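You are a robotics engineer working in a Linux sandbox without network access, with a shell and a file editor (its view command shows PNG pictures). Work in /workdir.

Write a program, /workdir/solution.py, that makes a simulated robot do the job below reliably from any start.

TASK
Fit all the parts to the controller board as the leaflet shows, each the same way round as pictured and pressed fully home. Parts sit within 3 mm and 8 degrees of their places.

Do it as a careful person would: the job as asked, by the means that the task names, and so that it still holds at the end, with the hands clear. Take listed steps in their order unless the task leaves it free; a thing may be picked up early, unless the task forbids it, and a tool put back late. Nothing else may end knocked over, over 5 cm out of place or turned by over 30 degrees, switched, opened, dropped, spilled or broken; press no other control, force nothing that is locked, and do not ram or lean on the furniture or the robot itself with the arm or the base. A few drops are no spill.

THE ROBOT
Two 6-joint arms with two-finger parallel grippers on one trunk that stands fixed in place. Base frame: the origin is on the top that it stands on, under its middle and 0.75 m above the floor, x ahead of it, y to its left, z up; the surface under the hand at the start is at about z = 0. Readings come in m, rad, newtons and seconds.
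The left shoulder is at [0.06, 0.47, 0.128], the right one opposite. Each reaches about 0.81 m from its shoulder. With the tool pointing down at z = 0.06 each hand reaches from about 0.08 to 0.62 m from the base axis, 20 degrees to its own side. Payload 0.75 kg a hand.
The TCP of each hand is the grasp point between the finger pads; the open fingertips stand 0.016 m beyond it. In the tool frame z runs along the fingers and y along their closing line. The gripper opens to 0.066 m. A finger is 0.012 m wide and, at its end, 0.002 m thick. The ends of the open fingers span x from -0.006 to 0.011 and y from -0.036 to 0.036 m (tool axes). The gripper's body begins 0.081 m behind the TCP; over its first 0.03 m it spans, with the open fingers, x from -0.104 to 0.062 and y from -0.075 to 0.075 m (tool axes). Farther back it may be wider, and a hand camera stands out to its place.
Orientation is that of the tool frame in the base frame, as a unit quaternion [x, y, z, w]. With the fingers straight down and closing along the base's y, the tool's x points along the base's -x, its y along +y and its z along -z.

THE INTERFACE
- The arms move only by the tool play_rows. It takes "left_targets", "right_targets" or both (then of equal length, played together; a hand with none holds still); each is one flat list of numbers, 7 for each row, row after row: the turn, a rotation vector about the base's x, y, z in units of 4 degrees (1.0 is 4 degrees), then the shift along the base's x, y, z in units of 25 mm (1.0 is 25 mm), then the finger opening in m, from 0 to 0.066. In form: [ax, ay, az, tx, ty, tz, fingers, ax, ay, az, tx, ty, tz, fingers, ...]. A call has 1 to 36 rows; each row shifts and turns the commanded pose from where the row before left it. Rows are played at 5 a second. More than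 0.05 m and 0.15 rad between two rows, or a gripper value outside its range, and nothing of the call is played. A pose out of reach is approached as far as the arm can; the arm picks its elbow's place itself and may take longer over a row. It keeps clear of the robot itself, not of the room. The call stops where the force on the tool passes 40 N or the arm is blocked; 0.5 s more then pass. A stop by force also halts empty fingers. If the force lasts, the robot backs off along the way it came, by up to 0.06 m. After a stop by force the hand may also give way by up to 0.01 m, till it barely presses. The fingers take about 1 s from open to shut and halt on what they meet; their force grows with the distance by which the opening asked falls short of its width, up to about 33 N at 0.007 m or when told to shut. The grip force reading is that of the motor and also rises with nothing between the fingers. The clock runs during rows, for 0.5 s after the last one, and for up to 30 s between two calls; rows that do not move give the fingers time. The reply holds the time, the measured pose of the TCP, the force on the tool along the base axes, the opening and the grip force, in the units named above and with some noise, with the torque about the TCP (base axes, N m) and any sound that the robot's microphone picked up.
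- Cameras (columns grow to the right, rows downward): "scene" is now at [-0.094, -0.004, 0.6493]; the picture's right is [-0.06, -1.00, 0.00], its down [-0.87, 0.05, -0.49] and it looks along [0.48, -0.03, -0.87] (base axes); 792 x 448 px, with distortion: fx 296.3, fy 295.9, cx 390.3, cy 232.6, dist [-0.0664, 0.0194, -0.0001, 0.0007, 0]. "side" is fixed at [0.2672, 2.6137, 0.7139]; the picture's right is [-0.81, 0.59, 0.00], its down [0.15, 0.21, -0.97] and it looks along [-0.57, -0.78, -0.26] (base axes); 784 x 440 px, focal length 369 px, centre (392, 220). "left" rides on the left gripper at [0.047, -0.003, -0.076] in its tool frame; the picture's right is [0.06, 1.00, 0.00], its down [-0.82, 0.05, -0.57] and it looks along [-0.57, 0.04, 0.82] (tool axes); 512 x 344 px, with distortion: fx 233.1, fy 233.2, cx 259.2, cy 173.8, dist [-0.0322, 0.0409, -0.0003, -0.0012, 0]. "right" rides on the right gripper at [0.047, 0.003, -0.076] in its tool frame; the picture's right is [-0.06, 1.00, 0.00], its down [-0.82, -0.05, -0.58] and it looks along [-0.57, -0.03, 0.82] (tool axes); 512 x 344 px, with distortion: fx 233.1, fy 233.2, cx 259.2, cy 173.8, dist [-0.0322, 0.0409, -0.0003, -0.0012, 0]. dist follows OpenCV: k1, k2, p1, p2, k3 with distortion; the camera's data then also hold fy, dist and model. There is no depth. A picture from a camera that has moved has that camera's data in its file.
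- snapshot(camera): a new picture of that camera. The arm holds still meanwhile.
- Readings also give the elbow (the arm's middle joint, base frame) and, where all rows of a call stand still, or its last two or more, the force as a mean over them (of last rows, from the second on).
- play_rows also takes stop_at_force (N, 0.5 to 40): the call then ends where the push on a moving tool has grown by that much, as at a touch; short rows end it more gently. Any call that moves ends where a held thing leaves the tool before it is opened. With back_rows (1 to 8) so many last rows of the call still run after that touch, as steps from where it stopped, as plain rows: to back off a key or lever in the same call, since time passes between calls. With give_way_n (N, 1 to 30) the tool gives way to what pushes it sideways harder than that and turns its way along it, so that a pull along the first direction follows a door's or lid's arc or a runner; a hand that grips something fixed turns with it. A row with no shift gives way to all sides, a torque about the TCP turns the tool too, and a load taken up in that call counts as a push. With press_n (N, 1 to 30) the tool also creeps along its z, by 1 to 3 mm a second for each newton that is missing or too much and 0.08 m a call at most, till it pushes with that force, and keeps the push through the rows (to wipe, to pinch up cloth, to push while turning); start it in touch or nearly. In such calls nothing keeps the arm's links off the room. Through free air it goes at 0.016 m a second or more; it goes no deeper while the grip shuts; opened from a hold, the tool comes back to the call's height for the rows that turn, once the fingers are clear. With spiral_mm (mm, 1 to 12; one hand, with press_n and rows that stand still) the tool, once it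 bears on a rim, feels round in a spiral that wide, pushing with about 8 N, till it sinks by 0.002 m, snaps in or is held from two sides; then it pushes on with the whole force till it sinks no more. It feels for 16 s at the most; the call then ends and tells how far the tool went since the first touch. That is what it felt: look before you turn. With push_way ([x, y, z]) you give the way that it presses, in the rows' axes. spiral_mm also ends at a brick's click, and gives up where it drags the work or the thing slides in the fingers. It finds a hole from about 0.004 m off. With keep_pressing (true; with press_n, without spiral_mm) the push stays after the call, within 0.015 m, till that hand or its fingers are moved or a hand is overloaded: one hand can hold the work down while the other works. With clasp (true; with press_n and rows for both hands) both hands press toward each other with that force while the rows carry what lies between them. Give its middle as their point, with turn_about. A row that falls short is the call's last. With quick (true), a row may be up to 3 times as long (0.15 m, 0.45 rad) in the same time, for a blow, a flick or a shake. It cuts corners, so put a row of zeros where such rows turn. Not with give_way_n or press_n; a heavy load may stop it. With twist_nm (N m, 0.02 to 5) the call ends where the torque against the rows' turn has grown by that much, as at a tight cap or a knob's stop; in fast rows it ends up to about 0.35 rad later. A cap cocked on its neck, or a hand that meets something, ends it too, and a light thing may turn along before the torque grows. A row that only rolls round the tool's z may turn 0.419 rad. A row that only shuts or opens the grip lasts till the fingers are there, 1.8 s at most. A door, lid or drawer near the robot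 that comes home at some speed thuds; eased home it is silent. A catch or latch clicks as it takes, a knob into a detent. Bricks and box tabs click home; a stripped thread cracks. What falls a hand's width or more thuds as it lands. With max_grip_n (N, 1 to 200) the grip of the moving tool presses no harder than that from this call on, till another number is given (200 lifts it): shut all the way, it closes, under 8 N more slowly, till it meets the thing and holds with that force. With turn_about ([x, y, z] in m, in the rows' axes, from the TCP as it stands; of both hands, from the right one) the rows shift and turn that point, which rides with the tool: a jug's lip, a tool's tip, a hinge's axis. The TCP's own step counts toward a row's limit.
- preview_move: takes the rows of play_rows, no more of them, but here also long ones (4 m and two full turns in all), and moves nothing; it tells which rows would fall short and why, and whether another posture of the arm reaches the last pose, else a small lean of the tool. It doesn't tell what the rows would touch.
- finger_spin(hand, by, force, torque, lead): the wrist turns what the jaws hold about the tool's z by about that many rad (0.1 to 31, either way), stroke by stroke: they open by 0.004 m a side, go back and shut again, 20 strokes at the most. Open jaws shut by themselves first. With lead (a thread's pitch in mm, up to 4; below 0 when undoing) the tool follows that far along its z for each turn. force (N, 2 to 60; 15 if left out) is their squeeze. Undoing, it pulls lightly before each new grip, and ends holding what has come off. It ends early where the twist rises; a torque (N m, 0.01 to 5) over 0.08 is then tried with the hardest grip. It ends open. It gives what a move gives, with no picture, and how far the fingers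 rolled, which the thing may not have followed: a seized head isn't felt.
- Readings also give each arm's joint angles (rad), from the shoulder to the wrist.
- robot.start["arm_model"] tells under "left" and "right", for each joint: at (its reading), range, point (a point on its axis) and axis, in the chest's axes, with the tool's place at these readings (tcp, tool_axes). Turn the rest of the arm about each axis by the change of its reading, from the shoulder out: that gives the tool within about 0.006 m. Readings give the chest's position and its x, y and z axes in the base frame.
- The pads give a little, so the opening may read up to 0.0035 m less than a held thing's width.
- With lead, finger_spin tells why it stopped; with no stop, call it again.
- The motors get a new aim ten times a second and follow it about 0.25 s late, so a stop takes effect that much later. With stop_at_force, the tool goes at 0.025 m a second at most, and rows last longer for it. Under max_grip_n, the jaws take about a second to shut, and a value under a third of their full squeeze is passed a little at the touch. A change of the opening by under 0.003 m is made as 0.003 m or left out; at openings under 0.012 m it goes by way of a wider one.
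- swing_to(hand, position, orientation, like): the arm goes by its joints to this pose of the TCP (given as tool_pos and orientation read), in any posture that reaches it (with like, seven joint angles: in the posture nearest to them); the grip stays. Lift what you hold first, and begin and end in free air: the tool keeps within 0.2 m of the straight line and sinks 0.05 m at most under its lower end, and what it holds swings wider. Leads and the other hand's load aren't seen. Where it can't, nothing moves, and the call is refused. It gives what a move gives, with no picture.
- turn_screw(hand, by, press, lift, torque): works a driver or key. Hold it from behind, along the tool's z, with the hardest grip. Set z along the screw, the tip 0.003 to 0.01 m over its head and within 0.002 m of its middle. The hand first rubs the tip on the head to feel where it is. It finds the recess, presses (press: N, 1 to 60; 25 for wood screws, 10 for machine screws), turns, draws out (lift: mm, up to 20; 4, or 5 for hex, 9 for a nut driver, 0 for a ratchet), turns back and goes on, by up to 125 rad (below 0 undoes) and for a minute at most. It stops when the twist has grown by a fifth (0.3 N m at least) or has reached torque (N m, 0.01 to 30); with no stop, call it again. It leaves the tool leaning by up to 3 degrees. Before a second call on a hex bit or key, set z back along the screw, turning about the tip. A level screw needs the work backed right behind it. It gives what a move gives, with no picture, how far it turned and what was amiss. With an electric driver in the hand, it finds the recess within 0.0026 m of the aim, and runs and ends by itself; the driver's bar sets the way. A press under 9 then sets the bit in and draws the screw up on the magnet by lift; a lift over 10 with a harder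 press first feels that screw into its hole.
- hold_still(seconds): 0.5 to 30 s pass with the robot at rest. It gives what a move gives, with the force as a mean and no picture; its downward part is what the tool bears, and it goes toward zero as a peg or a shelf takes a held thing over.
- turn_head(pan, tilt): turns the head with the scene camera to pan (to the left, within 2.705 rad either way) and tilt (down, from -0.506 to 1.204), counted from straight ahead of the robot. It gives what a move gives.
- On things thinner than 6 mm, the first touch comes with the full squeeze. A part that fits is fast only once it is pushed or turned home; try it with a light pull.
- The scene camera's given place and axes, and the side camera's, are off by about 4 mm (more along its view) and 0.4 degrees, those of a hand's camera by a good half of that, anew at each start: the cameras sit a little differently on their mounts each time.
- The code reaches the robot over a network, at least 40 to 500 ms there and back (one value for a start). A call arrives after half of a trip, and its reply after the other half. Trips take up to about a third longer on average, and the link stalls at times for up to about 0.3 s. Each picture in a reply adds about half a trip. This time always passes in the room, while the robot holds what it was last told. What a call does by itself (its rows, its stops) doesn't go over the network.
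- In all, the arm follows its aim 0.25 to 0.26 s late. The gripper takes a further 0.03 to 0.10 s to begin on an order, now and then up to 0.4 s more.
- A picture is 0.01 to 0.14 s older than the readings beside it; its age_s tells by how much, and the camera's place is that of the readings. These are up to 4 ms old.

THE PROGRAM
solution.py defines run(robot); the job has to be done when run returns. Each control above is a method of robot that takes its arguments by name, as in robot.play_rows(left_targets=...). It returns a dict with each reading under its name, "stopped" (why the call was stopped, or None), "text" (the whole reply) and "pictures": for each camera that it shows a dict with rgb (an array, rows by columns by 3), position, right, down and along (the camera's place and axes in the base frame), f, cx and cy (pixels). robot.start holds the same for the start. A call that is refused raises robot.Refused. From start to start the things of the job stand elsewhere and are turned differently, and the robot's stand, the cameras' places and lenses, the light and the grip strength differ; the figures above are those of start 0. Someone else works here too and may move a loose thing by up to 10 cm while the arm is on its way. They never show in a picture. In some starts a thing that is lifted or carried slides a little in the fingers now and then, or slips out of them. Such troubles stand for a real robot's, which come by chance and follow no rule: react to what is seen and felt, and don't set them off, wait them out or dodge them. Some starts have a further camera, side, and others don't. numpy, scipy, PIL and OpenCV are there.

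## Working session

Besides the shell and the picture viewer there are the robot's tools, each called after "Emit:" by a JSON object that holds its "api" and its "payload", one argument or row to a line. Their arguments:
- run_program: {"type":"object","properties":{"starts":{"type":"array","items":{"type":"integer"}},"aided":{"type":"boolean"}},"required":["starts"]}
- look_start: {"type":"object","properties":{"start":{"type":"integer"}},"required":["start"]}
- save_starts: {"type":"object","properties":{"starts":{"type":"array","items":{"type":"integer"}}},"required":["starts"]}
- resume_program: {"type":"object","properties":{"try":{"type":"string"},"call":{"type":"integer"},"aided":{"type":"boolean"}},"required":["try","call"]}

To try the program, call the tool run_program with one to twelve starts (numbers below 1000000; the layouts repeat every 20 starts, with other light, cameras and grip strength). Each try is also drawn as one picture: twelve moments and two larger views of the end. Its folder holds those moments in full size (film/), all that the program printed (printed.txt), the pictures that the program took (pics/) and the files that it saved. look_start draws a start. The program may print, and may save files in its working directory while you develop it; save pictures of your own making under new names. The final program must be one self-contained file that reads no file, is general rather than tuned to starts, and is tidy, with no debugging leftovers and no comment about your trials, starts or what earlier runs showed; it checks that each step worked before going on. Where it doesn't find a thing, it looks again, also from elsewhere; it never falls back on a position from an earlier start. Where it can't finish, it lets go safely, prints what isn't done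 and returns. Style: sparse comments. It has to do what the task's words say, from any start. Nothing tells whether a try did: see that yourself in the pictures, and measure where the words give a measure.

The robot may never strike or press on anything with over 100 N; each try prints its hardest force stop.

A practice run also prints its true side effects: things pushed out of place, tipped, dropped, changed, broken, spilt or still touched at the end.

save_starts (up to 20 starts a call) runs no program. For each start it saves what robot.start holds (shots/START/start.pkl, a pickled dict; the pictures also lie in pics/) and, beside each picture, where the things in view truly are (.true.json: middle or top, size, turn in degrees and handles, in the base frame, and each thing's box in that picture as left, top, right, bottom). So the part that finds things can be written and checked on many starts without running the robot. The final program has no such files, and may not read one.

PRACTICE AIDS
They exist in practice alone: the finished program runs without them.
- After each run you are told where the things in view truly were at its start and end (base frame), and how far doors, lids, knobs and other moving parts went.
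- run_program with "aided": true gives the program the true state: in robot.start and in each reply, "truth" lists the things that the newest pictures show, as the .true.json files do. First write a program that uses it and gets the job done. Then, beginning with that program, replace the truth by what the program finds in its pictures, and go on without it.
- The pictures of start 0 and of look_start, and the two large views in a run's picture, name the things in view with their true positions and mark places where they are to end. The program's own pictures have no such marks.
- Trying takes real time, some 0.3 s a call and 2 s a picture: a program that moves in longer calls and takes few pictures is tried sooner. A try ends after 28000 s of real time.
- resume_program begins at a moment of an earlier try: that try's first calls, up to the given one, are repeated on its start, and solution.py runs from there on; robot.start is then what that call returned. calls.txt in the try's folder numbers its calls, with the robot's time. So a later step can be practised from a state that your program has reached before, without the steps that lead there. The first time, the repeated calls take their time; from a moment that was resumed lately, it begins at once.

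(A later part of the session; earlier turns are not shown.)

```bash
cd /workdir; cat src/a_geom.py src/b_shape.py src/c_model.py src/d_view.py
```

```text
import cv2
import numpy as np
from scipy.spatial.transform import Rotation

DEG = np.pi / 180
EX, EY, EZ = np.eye(3)


# ---------------------------------------------------------------- poses (4 x 4, millimetres)

def pose(R=None, t=None):
    T = np.eye(4)
    if R is not None:
        T[:3, :3] = R
    if t is not None:
        T[:3, 3] = t
    return T


def turn(w):
    return cv2.Rodrigues(np.asarray(w, float))[0]


def rot(axis, degrees):
    return pose(turn(axis * degrees * DEG))


def shift(x=0.0, y=0.0, z=0.0):
    return pose(t=(x, y, z))


def inv(T):
    return pose(T[:3, :3].T, -T[:3, :3].T @ T[:3, 3])


def apply(T, P):
    return np.asarray(P, float) @ T[:3, :3].T + T[:3, 3]


def rotvec(R):
    return Rotation.from_matrix(R[:3, :3]).as_rotvec()


def gap(A, B):
    """Turn (fixed axes) and shift that lead from pose B to pose A."""
    return np.r_[rotvec(A[:3, :3] @ B[:3, :3].T), A[:3, 3] - B[:3, 3]]


def nudge(T, d):
    return pose(turn(d[:3]) @ T[:3, :3], T[:3, 3] + d[3:])


def lifted(T, dz):
    return shift(z=dz) @ T


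def unit(v):
    return v / (np.linalg.norm(v, axis=-1, keepdims=True) + 1e-12)


def norm(v):
    return float(np.linalg.norm(v))


def wrap(degrees):
    return (degrees + 180) % 360 - 180


def heading(v):
    return np.arctan2(v[1], v[0]) / DEG


# ---------------------------------------------------------------- shapes

COLOURS = dict(
    table=(189, 183, 168), mat=(76, 128, 172), pcb=(50, 133, 76), black=(52, 52, 54), hole=(12, 12, 12),
    silk=(228, 228, 226), metal=(187, 188, 189), gold=(175, 150, 85), red=(205, 47, 42), maroon=(85, 18, 20),
    orange=(215, 135, 44), green=(65, 160, 88), pit=(15, 55, 22), grey=(141, 145, 149), shadow=(50, 50, 52),
    navy=(47, 80, 156), blue=(48, 128, 210))
MATERIAL = {name: i for i, name in enumerate(COLOURS)}
PALETTE = np.array(list(COLOURS.values()), np.float32)
FACES = np.array([EX, -EX, EY, -EY, EZ, -EZ])
CORNERS = np.array([(x, y, z) for x in (-1, 1) for y in (-1, 1) for z in (-1, 1)], float)


def box(colour, x, y, sx, sy, z0, z1, is_round=False):
    return (x, y, (z0 + z1) / 2, sx / 2, sy / 2, (z1 - z0) / 2, MATERIAL[colour], is_round)


def rod(colour, x, y, diameter, z0, z1):
    return box(colour, x, y, diameter, diameter, z0, z1, True)


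def mark(colour, x, y, sx, sy, z):
    return box(colour, x, y, sx, sy, z, z + 0.04)


class Shape:
    """Upright boxes and rods, with points along their edges."""

    def __init__(self, solids, spacing, like=None):
        self.solids = s = np.array(solids, float)
        self.mid, self.half = s[:, :3], s[:, 3:6]
        self.material, self.round = s[:, 6].astype(int), s[:, 7] > 0
        self.corners = self.mid[:, None] + self.half[:, None] * CORNERS
        self.low, self.high = self.corners.min((0, 1)), self.corners.max((0, 1))
        self.centre, self.size = (self.low + self.high) / 2, self.high - self.low
        self.spots = like.spots if like else self.edge_spots(spacing)
        self.owner = self.spots[:, 0].astype(int)
        self.points = self.mid[self.owner] + self.half[self.owner] * self.spots[:, 1:4]
        self.tangents = self.spots[:, 4:]

    def edge_spots(self, spacing):
        spots = []
        for i, half in enumerate(self.half):
            if self.round[i]:
                for a in np.linspace(0, 2 * np.pi, max(6, int(6.3 * half[0] / spacing)), False):
                    spots += [(i, np.cos(a), np.sin(a), z, -np.sin(a), np.cos(a), 0) for z in (-1, 1)]
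                continue
            for k in np.flatnonzero(half > 0.9):
                a, b = (k + 1) % 3, (k + 2) % 3
                n = max(1, round(2 * half[k] / (spacing * max(1, half[k] / 25) ** 0.4)))
                for u in (-1, 1)[int(half[a] < 0.5):]:
                    for v in (-1, 1)[int(half[b] < 0.5):]:
                        for t in (np.arange(n) + 0.5) / n * 2 - 1:
                            p = np.zeros(3)
                            p[[k, a, b]] = t, u * (half[a] >= 0.5), v * (half[b] >= 0.5)
                            spots.append((i, *p, *np.eye(3)[k]))
        return np.array(spots)

    def edges(self, eye):
        """Edge points, their directions and their solids, as seen from a point."""
        P, T, owner = [self.points], [self.tangents], [self.owner]
        for i in np.flatnonzero(self.round & (self.half[:, 2] > 2)):
            d, r = eye[:2] - self.mid[i, :2], self.half[i, 0]
            if norm(d) > 1.1 * r:
                for a in np.arctan2(d[1], d[0]) + np.arccos(r / norm(d)) * np.array([-1, 1]):
                    z = np.linspace(-0.8, 0.8, 6)[:, None] * self.half[i, 2] * EZ
                    P.append(self.mid[i] + r * np.array([np.cos(a), np.sin(a), 0]) + z)
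                    T.append(np.tile(EZ, (6, 1)))
                    owner.append(np.full(6, i))
        return np.vstack(P), np.vstack(T), np.concatenate(owner)


# ---------------------------------------------------------------- the kit
# Everything is reckoned in the board's frame: x to the right, y away from the robot, z up
# from the table. A part's own frame has its origin where it meets the top of its socket.

MAT, RIM, PCB = 6.0, 15.8, 22.4
SOCKETS = dict(  # colour, length, width, height, openings (y, length, width)
    processor=("black", 44.0, 20.6, 8.4, [(-7.62, 38.0, 1.2), (7.62, 38.0, 1.2)]),
    driver=("black", 23.0, 18.0, 8.4, [(-6.35, 19.0, 1.2), (6.35, 19.0, 1.2)]),
    relay=("black", 21.6, 18.0, 10.0, [(-4, 12.6, 1.3), (4, 12.6, 1.3)]),
    fuse=("black", 22.0, 7.5, 9.0, [(0, 15.0, 1.3)]),
    terminal=("green", 23.6, 10.0, 10.0, [(0, 20.0, 6.3)]),
    power=("grey", 13.6, 10.0, 10.0, [(0, 9.9, 6.3)]))
PLACES = [  # in the leaflet's order
    ("processor", -55, 0), ("driver", -62, 43.1), ("driver", -20, 43.1), ("driver", 22, 43.1),
    ("relay", 66, 43.1), ("relay", 66, 0), ("red fuse", -5, 0), ("blue fuse", 30, 0),
    ("terminal", -66, -42.1), ("terminal", -28, -42.1), ("terminal", 10, -42.1),
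    ("power", 42, -42.1), ("knob", 72.1, -42.1)]
HOLDERS = [
    ("processor", -171, 63.5), ("driver", -171, 9.2), ("driver", -171, -45.1),
    ("fuse", -240.7, 63.5), ("fuse", -240.7, 9.2), ("driver", -233.4, -45.1),
    ("relay", 171, 63.5), ("terminal", 171, 9.2), ("terminal", 171, -45.1),
    ("relay", 233.4, 63.5), ("terminal", 233.4, 9.2), ("power", 233.4, -45.1)]


def kit_solids():
    solids = [box("table", 0, 0, 3000, 3000, -9, 0), box("mat", 0, 0.9, 580, 210, 0, MAT)]
    for name, x, y in HOLDERS:
        _, sx, sy, _, openings = SOCKETS[name]
        if name in ("terminal", "power"):
            _, a, b = openings[0]
            solids += [box("black", x + s * (a / 2 + 1.9), y, 3.8, b, MAT, RIM) for s in (-1, 1)]
            solids += [box("black", x, y + s * (b / 2 + 1.9), a + 7.6, 3.8, MAT, RIM) for s in (-1, 1)]
        else:
            solids.append(box("black", x, y, sx + 4, sy + 4, MAT, RIM))
            solids += [mark("hole", x, y + dy, a + 0.5, b + 0.5, RIM) for dy, a, b in openings]
    return solids + [rod("metal", 275 * a, 0.9 + 90 * b, 9, MAT, MAT + 0.5) for a in (-1, 1) for b in (-1, 1)]


def board_solids():
    solids = [box("metal", 0, 0.9, 199, 139, MAT, 13.3), box("pcb", 0, 0.9, 180.2, 122.1, PCB - 1.6, PCB),
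              box("metal", 72.1, -42.1, 12, 12, PCB, PCB + 6), rod("metal", 72.1, -42.1, 5.7, PCB + 6, 38.8)]
    for name, x, y in PLACES[:-1]:
        colour, sx, sy, height, openings = SOCKETS[name.split()[-1]]
        inside = dict(black="hole", green="pit", grey="shadow")[colour]
        solids.append(box(colour, x, y, sx, sy, PCB, PCB + height))
        if name not in ("processor", "driver"):
            solids += [mark(inside, x, y + dy, a, b, PCB + height) for dy, a, b in openings]
        for s in (-1, 1):
            solids += [mark("silk", x + s * (sx / 2 + 1), y, 0.6, sy + 2, PCB),
                       mark("silk", x, y + s * (sy / 2 + 1), sx + 2, 0.6, PCB)]
    for x in (-41, 1, 44):
        solids += [rod("black", x, 20.1, 6.3, PCB, PCB + 7), rod("metal", x, 20.1, 5.3, PCB + 7, PCB + 7.1)]
    return solids + [rod("metal", 85.2 * a, 0.9 + 56.1 * b, 5, PCB, PCB + 1.9) for a in (-1, 1) for b in (-1, 1)]


KIT, BOARD = Shape(kit_solids(), 4), Shape(board_solids(), 4)


# ---------------------------------------------------------------- the parts

def headers(count, y):
    pins = (np.arange(count) - (count - 1) / 2) * 2.54
    return ([box("black", 0, s * y, count * 2.54 - 0.2, 2.4, 0, 2.4) for s in (-1, 1)]
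            + [box("gold", x, s * y, 0.7, 0.7, -6, 0) for s in (-1, 1) for x in pins])


def fuse(colour):
    return ([box(colour, 0, 0, 18.6, 3.9, 0, 10.5), box(colour, 0, 0, 19, 4.75, 10.5, 12.4)]
            + [box("metal", x, 0, 5.2, 0.7, -6.5, 0) for x in (-4.6, 4.6)])


def plug(colour, poles):
    xs = (np.arange(poles) - (poles - 1) / 2) * 5.08
    return ([box(colour, 0, 0, poles * 5.08 + 0.8, 13.5, 0, 13.95), box(colour, 0, 0, poles * 5.08 - 1.2, 5.2, -7.45, 0)]
            + [mark("hole", x, 0, 3, 4.6, 13.95) for x in xs]
            + [box("metal", x, -6.85, 2.8, 0.2, 8.2, 11) for x in xs])


SOLIDS = {
    "processor": [box("navy", 0, 0, 44, 18.4, 2.4, 4), box("metal", 5.6, 0, 19.9, 15.8, 4, 9.35),
                  box("metal", -18, 0, 6.3, 8, 4, 7.4), box("silk", -9.5, 0, 4, 5.9, 4, 6.3)] + headers(15, 7.62),
    "driver": [box("red", 0, 0, 20.2, 15, 2.4, 4), box("red", 2.4, 0, 14, 12.8, 4, 17),
               box("metal", -7.4, 0, 4.6, 8.8, 4, 8.4)] + headers(8, 6.35)
    + [box("maroon", 2.4, y, 14.08, 1.5, 7.3, 17.04) for y in (-4.5, -1.5, 1.5, 4.5)],
    "relay": [box("orange", 0, 0, 19.9, 15.45, 0, 23.9)]
    + [box("metal", x, y, 4.85, 0.8, -8.1, 0) for x in (-3.62, 3.62) for y in (-4, 4)],
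    "red fuse": fuse("red"), "blue fuse": fuse("blue"), "terminal": plug("green", 4), "power": plug("grey", 2),
    "knob": [rod("black", 0, 0, 16.8, 0, 15.6), rod("metal", 0, 0, 13.2, 15.6, 16)]}
SHAPES = {name: Shape(solids, 1.5) for name, solids in SOLIDS.items()}
DEPTH = {name: 9.8 if name == "knob" else -shape.low[2] for name, shape in SHAPES.items()}


def seat(place):
    name, x, y = place
    return shift(x, y, 29.0 if name == "knob" else PCB + SOCKETS[name.split()[-1]][3])


# ---------------------------------------------------------------- seeing

class View:
    """An undistorted picture and the pose T of the camera that took it."""
    maps = {}

    def __init__(self, picture):
        rgb = np.ascontiguousarray(picture["rgb"], np.float32)
        self.h, self.w = rgb.shape[:2]
        self.f = np.array([picture["f"], picture.get("fy", picture["f"])], float)
        self.c = np.array([picture["cx"], picture["cy"]], float)
        dist = np.array(picture.get("dist", np.zeros(5)), float)
        key = (*self.f, *self.c, *dist)
        if key not in self.maps:
            K = np.array([[self.f[0], 0, self.c[0]], [0, self.f[1], self.c[1]], [0, 0, 1]])
            u, v = cv2.initUndistortRectifyMap(K, dist, None, K, (self.w, self.h), cv2.CV_32FC1)
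            inside = (u > 1) & (v > 1) & (u < self.w - 2) & (v < self.h - 2)
            inside[[0, -1]] = inside[:, [0, -1]] = False
            self.maps[key] = u, v, inside
        u, v, inside = self.maps[key]
        self.rgb = cv2.remap(rgb, u, v, cv2.INTER_CUBIC, borderMode=cv2.BORDER_REPLICATE).clip(0, 255)
        self.clear = inside.astype(np.uint8)
        U, _, V = np.linalg.svd(np.array([picture[k] for k in ("right", "down", "along")], float).T)
        self.T = pose(U @ V, 1000 * np.array(picture["position"], float))

    def pixel(self, local):
        return local[..., :2] / np.maximum(local[..., 2:], 1.0) * self.f + self.c

    def project(self, P):
        return self.pixel(apply(inv(self.T), P))

    def rays(self, uv):
        return np.concatenate([(uv - self.c) / self.f, np.ones(uv.shape[:-1] + (1,))], -1)

    def ground(self, uv, z):
        d = self.rays(np.asarray(uv, float)) @ self.T[:3, :3].T
        return self.T[:3, 3] + d * ((z - self.T[2, 3]) / np.minimum(d[..., 2:], -1e-3))

    def sample(self, uv, image=None, mode=cv2.INTER_LINEAR):
        uv = np.ascontiguousarray(uv, np.float32)
        out = cv2.remap(self.rgb if image is None else image, uv[None] if uv.ndim == 2 else uv, None, mode)
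        return out[0] if uv.ndim == 2 else out

    def shows(self, uv):
        return self.sample(uv, self.clear, cv2.INTER_NEAREST) > 0


class Hits:
    """What the rays through pixels uv meet first among bodies, a list of (shape, pose)."""

    def __init__(self, view, bodies, uv):
        size = uv.shape[:-1]
        uv = uv.reshape(-1, 2)
        n = len(uv)
        rays = view.rays(uv).T.astype(np.float32)
        depth = np.full(n, np.inf, np.float32)
        body, solid, face = np.full(n, -1), np.full(n, -1), np.full(n, 4)
        material, up = np.zeros(n, int), np.ones(n, np.float32)
        order = np.argsort(uv[:, 0], kind="stable")
        us, vs = uv[order].T
        for b, (shape, T) in enumerate(bodies):
            M = inv(T) @ view.T
            corners = apply(inv(M), shape.corners)
            px = view.pixel(corners)
            low, high = px.min(1), px.max(1)
            cut = corners[..., 2].min(1) < 1
            low[cut], high[cut] = -1e9, 1e9
            first, last = np.searchsorted(us, low[:, 0]), np.searchsorted(us, high[:, 0])
            todo = np.flatnonzero((last > first) & (corners[..., 2].max(1) > 1))
            if not len(todo):
                continue
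            D = M[:3, :3].astype(np.float32) @ rays + np.float32(1e-9)
            ups = FACES @ T[2, :3]
            for i in todo:
                v = vs[first[i]:last[i]]
                k = order[first[i]:last[i]][(v >= low[i, 1]) & (v <= high[i, 1])]
                if not len(k):
                    continue
                d = D[:, k]
                o = (M[:3, 3] - shape.mid[i]).astype(np.float32)[:, None]
                middle, reach = -o / d, shape.half[i].astype(np.float32)[:, None] / np.abs(d)
                if shape.round[i]:
                    a = d[0] ** 2 + d[1] ** 2
                    middle[:2] = -(o[0] * d[0] + o[1] * d[1]) / a
                    root = middle[0] ** 2 - (o[0] ** 2 + o[1] ** 2 - shape.half[i, 0] ** 2) / a
                    reach[:2] = np.sign(root) * np.sqrt(np.abs(root))
                enter = middle - reach
                near = enter.max(0)
                hit = (near < (middle + reach).min(0)) & (near > 0) & (near < depth[k])
                k, axis = k[hit], enter[:, hit].argmax(0)
                side = 2 * axis + (D[axis, k] > 0)
                if shape.round[i]:
                    side[axis < 2] = 0
                depth[k], body[k], solid[k], face[k] = near[hit], b, i, side
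                material[k], up[k] = shape.material[i], ups[side]
        self.depth, self.body, self.solid, self.face, self.material, self.up = (
            a.reshape(size) for a in (depth, body, solid, face, material, up))

    def colours(self):
        return PALETTE[self.material] * (0.58 + 0.3 * self.up + 0.12 * self.up ** 2)[..., None]


ACROSS = np.arange(-4.25, 4.3, 0.5)
TAPS = np.arange(-3, 3.1, 1.0)
TAPER = np.exp(-0.5 * (TAPS / 2.2) ** 2)


class Edges:
    """The visible edges of some of the bodies, each with the colours expected across it."""

    def __init__(self, view, bodies, chosen, learn=False, most=900):
        self.view = view
        parts = []
        for b in chosen:
            shape, T = bodies[b]
            P, tangent, owner = shape.edges(apply(inv(T), view.T[:3, 3]))
            parts.append((apply(T, P), tangent @ T[:3, :3].T, np.full(len(P), b), owner, np.arange(len(P)),
                          np.arange(len(P)) >= len(shape.points)))
        P, tangent, body, owner, index, outline = map(np.concatenate, zip(*parts))
        uv, depth = view.project(P), apply(inv(view.T), P)[:, 2]
        along = (view.project(P + 0.1 * tangent) - uv) * depth[:, None] / (0.1 * view.f[0])
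        normal = unit(along) @ [[0, 1], [-1, 0]]
        k = np.flatnonzero((depth > 20) & (np.linalg.norm(along, axis=1) > 0.3)
                           & view.shows(uv + 4 * normal) & view.shows(uv - 4 * normal))
        if len(k):
            h = Hits(view, bodies, uv[k, None] + normal[k, None] * np.array([[-0.25], [0.25]]))
            own = (h.body == body[k, None]) & (h.solid == owner[k, None])
            own &= np.abs(h.depth - depth[k, None]) < (0.9 + 0.006 * depth + 3 * outline)[k, None]
            k = k[own.any(1)]
        if len(k) > most:
            k = k[np.linspace(0, len(k) - 1, most).astype(int)]
        self.count = len(k)
        self.P, self.normal, self.body, self.index = P[k], normal[k], body[k], index[k]
        self.tangent, self.owner = tangent[k], owner[k]
        if not self.count:
            return
        across = uv[k, None] + normal[k, None] * ACROSS[:, None]
        h = Hits(view, bodies, across)
        colours = h.colours()
        if learn:
            colours = self.learn(h, colours, view.sample(across), view.shows(across))
        x = (TAPS[:, None] - (ACROSS[1:] + ACROSS[:-1]) / 2) / 0.95
        self.pattern = np.einsum("tk,nkc->ntc", np.exp(-0.5 * x * x) * 0.42, np.diff(colours, axis=1))
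        self.pattern *= TAPER[:, None]
        self.contrast = np.linalg.norm(self.pattern, axis=(1, 2))
        self.pattern /= self.contrast[:, None, None] + 1e-6

    @staticmethod
    def learn(hits, colours, seen, shown):
        """Replace nominal colours by those that the picture has inside each kind of face."""
        kind = ((hits.body + 1) * len(PALETTE) + hits.material) * 6 + hits.face
        inner = shown.copy()
        for s in (1, 2, 3):
            inner[:, s:] &= kind[:, s:] == kind[:, :-s]
            inner[:, :-s] &= kind[:, s:] == kind[:, :-s]
        if not inner.any():
            return colours
        colours = colours * np.median((seen[inner] + 8) / (colours[inner] + 8), axis=0)
        for k in np.unique(kind[inner]):
            found = seen[inner & (kind == k)]
            trust = len(found) / (len(found) + 4)
            colours[kind == k] += trust * (np.median(found, axis=0) - colours[kind == k])
        return colours

    def responses(self, P, reach):
        """How well the picture fits each pattern at whole-pixel offsets along the normal."""
        uv = self.view.project(P)
        steps = np.arange(-reach - 3.5, reach + 3.6)
        line = uv[:, None] + self.normal[:, None] * steps[:, None]
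        side = (self.normal @ [[0, 1], [-1, 0]])[:, None]
        seen = sum(self.view.sample(line + s * side) for s in (-1, 0, 1)) / 3
        shown = self.view.shows(line)
        slope = np.diff(seen, axis=1) * (shown[:, 1:] & shown[:, :-1])[..., None]
        window = np.lib.stride_tricks.sliding_window_view(slope, len(TAPS), axis=1) * TAPER
        dot = np.einsum("nsct,ntc->ns", window, self.pattern)
        power = np.einsum("nsct,nsct->ns", window, window)
        return uv, dot / np.sqrt(power + 25), np.sqrt(power)

    def match(self, P, reach):
        """For each edge point: where along its normal the picture has it, and how surely."""
        uv, fit, strength = self.responses(P, reach + 1)
        offset = np.arange(-reach, reach + 1)
        mid, before, after = fit[:, 1:-1], fit[:, :-2], fit[:, 2:]
        sure = (mid.clip(0.45) - 0.45) / 0.55 * strength[:, 1:-1] / (strength[:, 1:-1] + 10)
        sure *= (mid >= before) & (mid > after) & (self.contrast > 4)[:, None]
        n, k = np.arange(len(P)), (sure * np.exp(-(offset / (reach + 0.5)) ** 2)).argmax(1)
        fine = 0.5 * (before - after)[n, k] / np.minimum((before + after - 2 * mid)[n, k], -1e-4)
        return np.sum(uv * self.normal, 1) + offset[k] + fine.clip(-0.5, 0.5), sure[n, k]

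    def slopes(self, P):
        """Pixels along each normal for a millimetre of motion of its point."""
        view = self.view
        c = apply(inv(view.T), P)
        n = self.normal * view.f / c[:, 2:]
        return np.c_[n, -np.sum(n * c[:, :2], 1) / c[:, 2]] @ view.T[:3, :3].T
```

```bash
cd /workdir; cat src/e_fit.py src/f_arm.py
```

```text
# ---------------------------------------------------------------- fitting poses to pictures

def stiffness(degrees, millimetres, axes=np.eye(3)):
    """How firmly a pose is believed, given its spread about and along some axes."""
    A = np.kron(np.eye(2), axes)
    return A @ np.diag(np.r_[np.ones(3) * degrees * DEG, np.ones(3) * millimetres] ** -2.0) @ A.T


class Fit:
    """Moves the frame T, and some bodies with it, till their edges lie on those in the views."""

    def __init__(self, views, bodies, chosen, T, prior, reaches, belief=None, most=700):
        belief = T if belief is None else belief
        rides = {b: inv(T) @ bodies[b][1] for b in chosen}
        moved = np.inf
        for step, reach in enumerate(reaches):
            if moved > 1.5:
                now = [(shape, T @ rides[b] if b in rides else P) for b, (shape, P) in enumerate(bodies)]
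                edges = [Edges(v, now, chosen, learn=step > 0, most=most) for v in views]
                edges = [(E, apply(inv(T), E.P)) for E in edges if E.count > 3]
                moved = np.inf if step == 0 else 0
            rows = [(np.zeros((0, 6)), np.zeros(0), np.zeros(0), np.zeros(0))]
            for E, local in edges:
                P = apply(T, local)
                found, sure = E.match(P, reach)
                s = E.slopes(P)
                rows.append((np.c_[np.cross(P - T[:3, 3], s), s], found - np.sum(E.view.project(P) * E.normal, 1),
                             sure, np.minimum(E.contrast / 20, 1)))
            J, miss, sure, plain = map(np.concatenate, zip(*rows))
            d, off = np.zeros(6), gap(belief, T)
            for width in (0.8 * reach, 0.5 * reach, 0.3 * reach):
                w = sure / (1 + ((miss - J @ d) / width) ** 2) ** 2
                self.information = J.T @ (J * w[:, None]) / (0.25 * reach) ** 2
                d = np.linalg.solve(self.information + prior, J.T @ (w * miss) / (0.25 * reach) ** 2 + prior @ off)
            T = nudge(T, d)
            moved += np.abs(J @ d).max(initial=0)
        self.T, self.count = T, len(miss)
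        self.support = float(np.sum(sure * np.exp(-(miss - J @ d) ** 2)))
        self.quality = self.support / (plain.sum() + 3)


def best_shift(edges, reach):
    """The shift in pixels that lays most edges on the picture's."""
    _, fit, strength = edges.responses(edges.P, 2 * reach)
    good = ((fit.clip(0.45) - 0.45) * strength / (strength + 10)).astype(np.float32)
    good = cv2.GaussianBlur(good, (9, 1), 0.7 + reach / 15)
    shifts = np.mgrid[-reach:reach + 1, -reach:reach + 1].reshape(2, -1)
    k = np.rint(edges.normal @ shifts).astype(int) + 2 * reach
    votes = np.take_along_axis(good, k, 1).sum(0) * (1 - 0.1 * np.sum(shifts ** 2, 0) / reach ** 2)
    return shifts[:, votes.argmax()]


def locate(view, bodies, chosen, tool, prior, search=0):
    """Correct the camera's pose by bodies of known place; the fit's pose is that of the tool."""
    mount, belief = inv(tool) @ view.T, tool
    if search:
        edges = Edges(view, bodies, chosen, most=400)
        if edges.count > 20:
            du, dv = best_shift(edges, search) / view.f
            view.T = view.T @ pose(turn([dv, -du, 0]))
            tool = view.T @ inv(mount)
    reaches = (8, 6, 4, 3, 2, 2) if search > 8 else (4, 3, 2, 2)
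    fit = Fit([view], bodies, chosen, tool, prior, reaches, tool @ inv(belief) @ tool)
    fit.T = tool @ inv(fit.T) @ tool
    view.T = fit.T @ mount
    return fit


def find_kit(view):
    """The flat motion that brings the kit, as this view has it, to the origin."""
    cell = 5.0
    X, Y = np.meshgrid(np.arange(-600, 600, cell), np.arange(-600, 600, cell))
    local = apply(inv(view.T), np.stack([X, Y, np.full_like(X, 16)], -1))
    uv = view.pixel(local)
    shown = view.shows(uv) & (local[..., 2] > 20)
    r, g, b = np.log(view.sample(uv) + 10).transpose(2, 0, 1)
    blue = shown & (b - r > 0.3) & (b > g)
    green = shown & (g - r > 0.25) & (g - b > 0.15)
    plain = shown & ~blue & ~green
    best = (-np.inf, None)
    u, v = np.meshgrid(np.arange(-70, 71) * cell, np.arange(-70, 71) * cell)
    for yaw in range(-30, 31, 3):
        x, y = np.abs(apply(rot(EZ, -yaw), np.stack([u, v, u], -1))[..., :2]).transpose(2, 0, 1)
        board, plate = (x < 90) & (y < 61), (x < 100) & (y < 70)
        mat, rim = (x < 290) & (y < 105), (x < 320) & (y < 135)
        mat, rim = 1.0 * (mat & ~plate), 1.0 * (rim & ~mat)
        score = sum(cv2.filter2D(found.astype(np.float32), -1, weights.astype(np.float32), borderType=0)
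                    for found, weights in ((blue, mat - rim - board), (green, 3 * board - 2 * mat), (plain, -mat)))
        k = score.argmax()
        if score.flat[k] > best[0]:
            best = score.flat[k], rot(EZ, -yaw) @ shift(-X.flat[k], -Y.flat[k])
    return best[1]


# ---------------------------------------------------------------- the arms

class Trouble(Exception):
    """A step didn't work out."""


SHOULDER = dict(left=np.array([60, 470, 128.0]), right=np.array([60, -470, 128.0]))
AXES = np.array([EZ, EY, EY, EZ, EY, EZ])
LINKS = np.array([(0, 0, 0), (59.5, 0, 300), (0, 0, 300), (0, 0, 0), (0, 0, 0), (0, 0, 199.7)])
LOWEST = np.array([-3.05, -1.815, 0.035, -3.05, -1.83, -3.05])
HIGHEST = np.array([3.05, 1.22, 3.107, 3.05, 2.2, 3.05])


def forward(side, q):
    """The tool's pose in the base frame, and its turn and shift for a turn of each joint."""
    R, p, axes, points = np.eye(3), SHOULDER[side], [], []
    for axis, angle, link in zip(AXES, q, LINKS):
        axes.append(R @ axis)
        points.append(p)
        R = R @ turn(axis * angle)
        p = p + R @ link
    return pose(R, p), np.c_[axes, np.cross(axes, p - np.array(points))].T


def inverse(side, T):
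    """Joint angles for a pose in the base frame, with the elbow up and the wrist bent down."""
    w = T[:3, 3] - LINKS[5, 2] * T[:3, 2] - SHOULDER[side]
    upper, fore, kink = norm(LINKS[1]), LINKS[2, 2], np.arctan2(LINKS[1, 0], LINKS[1, 2])
    c = (w @ w - upper ** 2 - fore ** 2) / (2 * upper * fore)
    if abs(c) > 1:
        return None
    bend, waist = np.arccos(c), np.arctan2(w[1], w[0])
    lean = np.arctan2(norm(w[:2]), w[2]) - np.arctan2(fore * np.sin(bend), upper + fore * np.cos(bend)) - kink
    M = (turn(EZ * waist) @ turn(EY * (lean + bend + kink))).T @ T[:3, :3]
    return np.array([waist, lean, bend + kink, np.arctan2(M[1, 2], M[0, 2]),
                     np.arccos(M[2, 2].clip(-1, 1)), np.arctan2(M[2, 1], -M[2, 0])])


# The finger on the tool's +y side, with y counted from half the opening.
TIP = np.array([3.3, 0, 15.8])
WEDGE = np.array([(-1.55, 0.1, 15.8), (8.2, 0.1, 15.8), (8.2, 1.9, 15.8), (-23.6, 6.15, -45), (15.35, 17.7, -20),
                  (-29.5, 7.8, -62), (22, 32, -52), (-25, 36, -62), (26, 5, -45)])
KNUCKLE = np.array([(x, y, z) for y in (7, 32) for x, z in ((28, -50), (32, -54), (33.5, -59), (33, -70), (-27, -70))])
OUTLINE = [(3, 0, np.linspace(0, 0.95, 16)), (0, 1, np.linspace(0.25, 0.75, 4)), (2, 4, np.linspace(0.06, 1, 10))]


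def both_fingers(points, opening):
    return [(points + EY * opening / 2) * (1, s, 1) for s in (-1, 1)]


def hide_fingers(view, mount, opening):
    covered = np.zeros_like(view.clear)
    for points in both_fingers(WEDGE, opening) + both_fingers(KNUCKLE, opening):
        hull = cv2.convexHull(np.rint(view.pixel(apply(inv(mount), points))).astype(np.int32))
        cv2.fillConvexPoly(covered, hull, 1)
    view.clear = view.clear & (1 - cv2.dilate(covered, np.ones((3, 3), np.uint8)))


def measure_mount(shots, nominal):
    """Where the camera sits on the gripper, from the fingers' outline in (view, opening) pairs."""
    P = np.vstack([WEDGE[a] + t[:, None] * (WEDGE[b] - WEDGE[a]) for a, b, t in OUTLINE])
    Q = np.vstack([WEDGE[a] + (t[:, None] - 0.001) * (WEDGE[b] - WEDGE[a]) for a, b, t in OUTLINE])
    mount, prior = nominal, stiffness(0.2, 2.0)
    for reach in (18, 12, 7, 4, 3, 3):
        H, g = prior.copy(), prior @ gap(nominal, mount)
        steps = np.arange(-reach - 2, reach + 2.1, 0.5)
        for view, opening in shots:
            for s, p, q in zip((-1, 1), both_fingers(P, opening), both_fingers(Q, opening)):
                c = apply(inv(mount), p)
                uv = view.pixel(c)
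                outward = s * unit(view.pixel(apply(inv(mount), q)) - uv) @ [[0, 1], [-1, 0]]
                grey = view.sample(uv[:, None] + outward[:, None] * steps[:, None]).mean(2)
                dark = np.minimum.accumulate(grey[:, ::-1], axis=1)[:, ::-1] ** 0.5
                rise = (dark[:, 4:] - dark[:, :-4]) * (grey[:, :-4] < np.median(grey[:, 0]) + 40)
                n, k = np.arange(len(p)), rise[:, 2:-2].argmax(1) + 2
                peak = np.stack([(grey[n, k + j + 4] - grey[n, k + j]).clip(1e-3) for j in range(-2, 3)], 1)
                miss = steps[k + 2] + peak @ np.arange(-1, 1.1, 0.5) / peak.sum(1)
                w = (rise[n, k] > 0.8) * view.shows(uv) / (1 + (miss / (0.4 * reach)) ** 2) / (0.2 * reach) ** 2
                m = outward * view.f / c[:, 2:]
                slope = np.c_[m, -np.sum(m * c[:, :2], 1) / c[:, 2]] @ mount[:3, :3].T
                J = np.c_[np.cross(slope, p - mount[:3, 3]), -slope]
                H += J.T @ (J * w[:, None])
                g += J.T @ (w * miss)
        mount = nudge(mount, np.linalg.solve(H, g))
    return mount


class Rig:
    """Where the robot stands and how its joints misread, learned from located pictures."""
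    SPREAD = np.r_[[2.5 * DEG] * 6, [0.25 * DEG] * 3, [0.7] * 3, [0.7] * 3, [0.3 * DEG] * 2]

    def __init__(self):
        self.first = rot(EZ, 90) @ shift(-330)
        self.spread = np.r_[0.1 * DEG, 0.1 * DEG, 20 * DEG, 150, 150, 1.0, self.SPREAD, self.SPREAD]
        self.x = np.zeros(len(self.spread))
        self.covariance = np.diag(self.spread ** 2)
        self.sightings = []

    @staticmethod
    def slots(side):
        return 6 + len(Rig.SPREAD) * (side == "right") + np.arange(len(Rig.SPREAD))

    @property
    def stand(self):
        """The base frame as seen from the board."""
        return nudge(self.first, self.x[:6])

    def model(self, side, q):
        """The tool's true pose for joint readings q, and how it depends on the unknowns."""
        slots, stand = self.slots(side), self.stand
        x = self.x[slots]
        load = forward(side, q)[1][5, 1:3] / 200 + (2.2, 1.0)
        T, J = forward(side, q + x[:6] + np.r_[0, x[15:] * load, 0, 0, 0])
        T = stand @ shift(*x[12:15]) @ T @ pose(turn(x[6:9]), x[9:12])
        A, B = np.kron(np.eye(2), stand[:3, :3]), np.kron(np.eye(2), T[:3, :3])
        D = np.zeros((6, len(self.x)))
        D[:, :6] = np.eye(6)
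        D[3:, :3] = np.cross(np.eye(3), T[:3, 3] - stand[:3, 3]).T
        D[:, slots] = np.c_[A @ J, B, A[:, 3:], A @ J[:, 1:3] * load]
        return T, D

    def learn(self, side, q, T, information):
        noise = np.linalg.inv(information + stiffness(20, 200)) + np.linalg.inv(stiffness(0.15, 0.6))
        self.sightings.append([side, q, T, np.linalg.inv(noise)])
        self.sightings = self.sightings[:20] + self.sightings[20:][-60:]
        for _ in range(3 if len(self.sightings) < 12 else 1):
            H, g = np.diag(self.spread ** -2.0), -self.x / self.spread ** 2
            for s, angles, seen, W in self.sightings:
                at, D = self.model(s, angles)
                miss = gap(seen, at)
                w = 1 if len(self.sightings) < 12 else 1 / (1 + miss @ W @ miss / 30)
                H += w * D.T @ W @ D
                g += w * D.T @ W @ miss
            self.covariance = np.linalg.inv(H)
            self.x += self.covariance @ g

    def doubt(self, side, q):
        D = self.model(side, q)[1]
        return D @ self.covariance @ D.T + np.linalg.inv(stiffness(0.2, 0.9))


def hand_pose(point, yaw, lean):
    """The tool with its fingertips' middle at a point.

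    At yaw 0 the camera is on the robot's side; a positive lean tips the hand toward the camera.
    """
    return shift(*point) @ rot(EZ, 90 + yaw) @ rot(EY, 180 - lean) @ shift(*-TIP)


def band(side, q):
    """How far each joint's aim has to lead it before it slides."""
    reach = abs(forward(side, q)[1][5, 1]) / 500
    return np.array([1.5 + reach, 1.0 + 13 * reach ** 2, 5, 3.0, 3.2, 2.3]) / 1000


def between(side, a, b, ease=False):
    """Joint angles from a to b, near enough to each other for a row each."""
    J = np.stack([forward(side, a + t * (b - a))[1] @ (b - a) for t in (0, 0.25, 0.5, 0.75, 1)])
    angle, length = np.linalg.norm(J[:, :3], axis=1).max(), np.linalg.norm(J[:, 3:], axis=1).max()
    n = int(max(angle / 0.115, length / 33)) + 1
    ts = list(np.arange(1, n) / n)
    if ease:
        ts += [1 - left / length for left in (17, 9, 4.5, 2, 0.7) if left < 0.7 * length / n]
    return [a + t * (b - a) for t in ts + [1]]


class Hand:
    """One arm with its gripper and camera."""
    SAG = np.array([0, 0.9, 0.9, 0, 0, 0])
    SPRING = np.array([43, 265, 227, 10.4, 37, 10.4]) * 1000

    def __init__(self, robot, rig, side):
        self.robot, self.rig, self.side = robot, rig, side
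        self.opening, self.heard, self.stopped = 66.0, "", None
        self.lag, self.drift, self.seen_at = np.zeros((3, 6))
        self.note(robot.start)
        view = View(robot.start["pictures"][side])
        self.mount = measure_mount([(view, self.width)], inv(forward(side, self.q)[0]) @ view.T)

    def note(self, reply):
        side = self.side
        a, s = reply[side + "_joint angles"], 1 if side == "right" else -1
        q = np.array([s * a[0], a[1], a[3], s * a[4], a[5], s * a[6]])
        read = pose(Rotation.from_quat(reply[side + "_orientation"]).as_matrix(),
                    1000 * np.array(reply[side + "_tool_pos"]))
        T, J = forward(side, q)
        A = J.T * np.array([1000, 1000, 1000, 10, 10, 10]) ** 2
        self.q = q + np.linalg.solve(A @ J + np.eye(6) * 1600 ** 2, A @ gap(read, T))
        self.width, self.squeeze = 1000 * reply[side + "_opening"], reply[side + "_grasp_force"]
        self.force = self.rig.stand[:3, :3] @ reply[side + "_force"]

    def pose_at(self, q):
        near = np.exp(-np.sum((q - self.seen_at) ** 2) / 0.5 ** 2)
        return nudge(self.rig.model(self.side, q)[0], near * self.drift)

    @property
    def tool(self):
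        return self.pose_at(self.q)

    def rough_angles(self, T):
        q = inverse(self.side, inv(self.rig.stand) @ T)
        return None if q is None else q - self.rig.x[self.rig.slots(self.side)[:6]]

    def angles(self, T):
        """The joint readings at which the tool truly has the pose T, or None."""
        q = self.rough_angles(T)
        for _ in range(3):
            if q is not None:
                q = inverse(self.side, forward(self.side, q)[0] @ inv(self.pose_at(q)) @ T)
        return q

    def slopes(self, point):
        """Turn and shift of a point that rides with the tool, for a turn of each joint."""
        J = np.kron(np.eye(2), self.rig.stand[:3, :3]) @ forward(self.side, self.q)[1]
        J[3:] += np.cross(J[:3].T, point - self.tool[:3, 3]).T
        return J

    def send(self, steps):
        """Play turns and shifts in the base frame. The robot rounds each shift to 0.1 mm."""
        steps = np.array(steps, float)
        steps[:, 3:] = np.diff(np.cumsum(steps[:, 3:], 0).round(1), axis=0, prepend=0)
        rows = np.c_[steps / np.repeat([4 * DEG, 25], 3), np.full(len(steps), self.opening / 1000)]
        for first in range(0, len(rows), 36):
            try:
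                reply = self.robot.play_rows(**{self.side + "_targets": rows[first:first + 36].ravel().tolist()})
            except self.robot.Refused as refusal:
                raise Trouble(f"the move was refused: {refusal}")
            self.note(reply)
            self.heard += "".join(line for line in reply["text"].splitlines() if line.startswith("heard"))
            self.stopped = reply["stopped"]
            if self.stopped:
                break

    def play(self, aims, opening=None):
        """Lead the arm's aim through joint angles, one to a row."""
        self.opening = self.opening if opening is None else opening
        sag = self.SAG * band(self.side, self.q)
        poses = [forward(self.side, q - sag)[0] for q in [self.q + self.lag] + list(aims)]
        self.send([gap(B, A) for A, B in zip(poses, poses[1:])])

    def go(self, *goals, ease=True, opening=None):
        """Move through joint angles, with each joint's aim ahead of it by its friction."""
        start, q, lag, aims, travel = self.q, self.q, self.lag, [], np.zeros(6)
        for goal in goals:
            width = band(self.side, goal)
            ahead = np.where(np.abs(goal - q) > 0.0005 + 0.2 * width, np.sign(goal - q) * width, lag.clip(-width, width))
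            leg = between(self.side, q, goal, ease and goal is goals[-1])
            aims += [(q + leg[0] + lag + ahead) / 2] * bool(np.abs(ahead - lag).max() > 0.004) + [a + ahead for a in leg]
            travel += np.abs(goal - q)
            q, lag = goal, ahead
        self.play(aims + aims[-1:], opening)
        moved, stuck = self.q - start, (aims[-1] - self.q).clip(-width, width)
        self.lag = np.where(travel > 0.025, lag, np.where(np.abs(moved) > 0.002, np.sign(moved) * width, stuck))
        if self.stopped:
            self.lag = np.zeros(6)

    def near(self, T):
        """Joint angles for a pose close by. The shoulder's friction is large, so it isn't reversed for little."""
        q = self.angles(T)
        if q is None:
            raise Trouble("out of reach")
        d = q - self.q
        if d[1] * self.lag[1] <= 0 and abs(d[1]) < 0.009:
            J = self.slopes(apply(self.tool, TIP)) / np.array([0.6 * DEG] * 3 + [0.3, 0.3, 1.2])[:, None]
            free = [0, 2, 3, 4, 5]
            d[free], d[1] = d[free] + np.linalg.lstsq(J[:, free], J[:, 1] * d[1], rcond=None)[0], 0
        return self.q + d

    def miss(self, T):
        return gap(self.tool @ shift(*TIP), T @ shift(*TIP))

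    def reach(self, T, flat=1.0, height=2.0, degrees=1.0, tries=3):
        """Bring the fingertips to a pose close by, within some millimetres sideways and in height."""
        for _ in range(tries):
            self.go(self.near(T))
            miss = self.miss(T)
            if self.stopped or (norm(miss[3:5]) < flat and abs(miss[5]) < height and norm(miss[:3]) < degrees * DEG):
                break

    def grip(self, opening):
        self.play([self.q + self.lag], opening)

    def lean_on(self, point, force):
        """Aim beyond what the tool touches, by as much as the joints yield to a downward force there."""
        start, goal = self.q + self.lag, self.q - force * self.slopes(point)[5] / self.SPRING
        goal[1] += band(self.side, self.q)[1] * (force > 0)
        self.play([start + t * (goal - start) for t in (0.4, 0.75, 1, 1)])
        self.lag = np.zeros(6) if self.stopped else goal - self.q

    def peck(self, q, beyond):
        """Rise a little, set all joints but the shoulder to q, and let the shoulder alone come down.

        The other joints come from the same side each time and then stick, so a miss repeats itself.
        """
        width, way = band(self.side, q), np.array([1, 0, 1, 1, -1, 1])
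        down = -1 / forward(self.side, q)[1][5, 1]
        back, ahead, rest = q - way * (1.6 * width + 0.002), q + way * width, q + (0, 0, width[2], 0, 0, 0)
        top = min(q[1] - 8 * down, self.q[1] - 3 * down)
        steps = [(self.q, self.q[1] - width[1]), (self.q, top - width[1]), (back, top - width[1]), (back, top - width[1]),
                 ((q + ahead) / 2, top), (ahead, top), (ahead, top), (rest, top + width[1])]
        steps += [(rest, q[1] + width[1] + down * d) for d in (-4, -1, beyond / 3, 0.7 * beyond, beyond, beyond) if d <= beyond]
        aims = [np.r_[others[0], shoulder, others[2:]] for others, shoulder in steps]
        self.play(aims)
        self.lag = np.zeros(6) if self.stopped else aims[-1] - self.q

    def look(self, bodies, fixed):
        """Take a picture and place its camera by the things of known place in it."""
        view = View(self.robot.snapshot(camera=self.side)["pictures"][self.side])
        hide_fingers(view, self.mount, self.width)
        T, doubt = self.rig.model(self.side, self.q)[0], self.rig.doubt(self.side, self.q)
        spread = np.sqrt(np.diag(doubt))
        pixels = 300 * (norm(spread[:3]) + norm(spread[3:]) / 150)
        view.T = T @ self.mount
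        if norm(spread[3:]) > 60:
            T = find_kit(view) @ T
            view.T, doubt = T @ self.mount, np.linalg.inv(stiffness(4, 25))
        fit = locate(view, bodies, fixed, T, np.linalg.inv(doubt), int(min(pixels, 25)))
        view.located = fit.quality > 0.35 and fit.support > 25
        if view.located:
            self.rig.learn(self.side, self.q, fit.T, fit.information)
            self.seen_at, self.drift = self.q, gap(fit.T, self.rig.model(self.side, self.q)[0])
        view.T, view.fit = self.tool @ self.mount, fit
        return view
```

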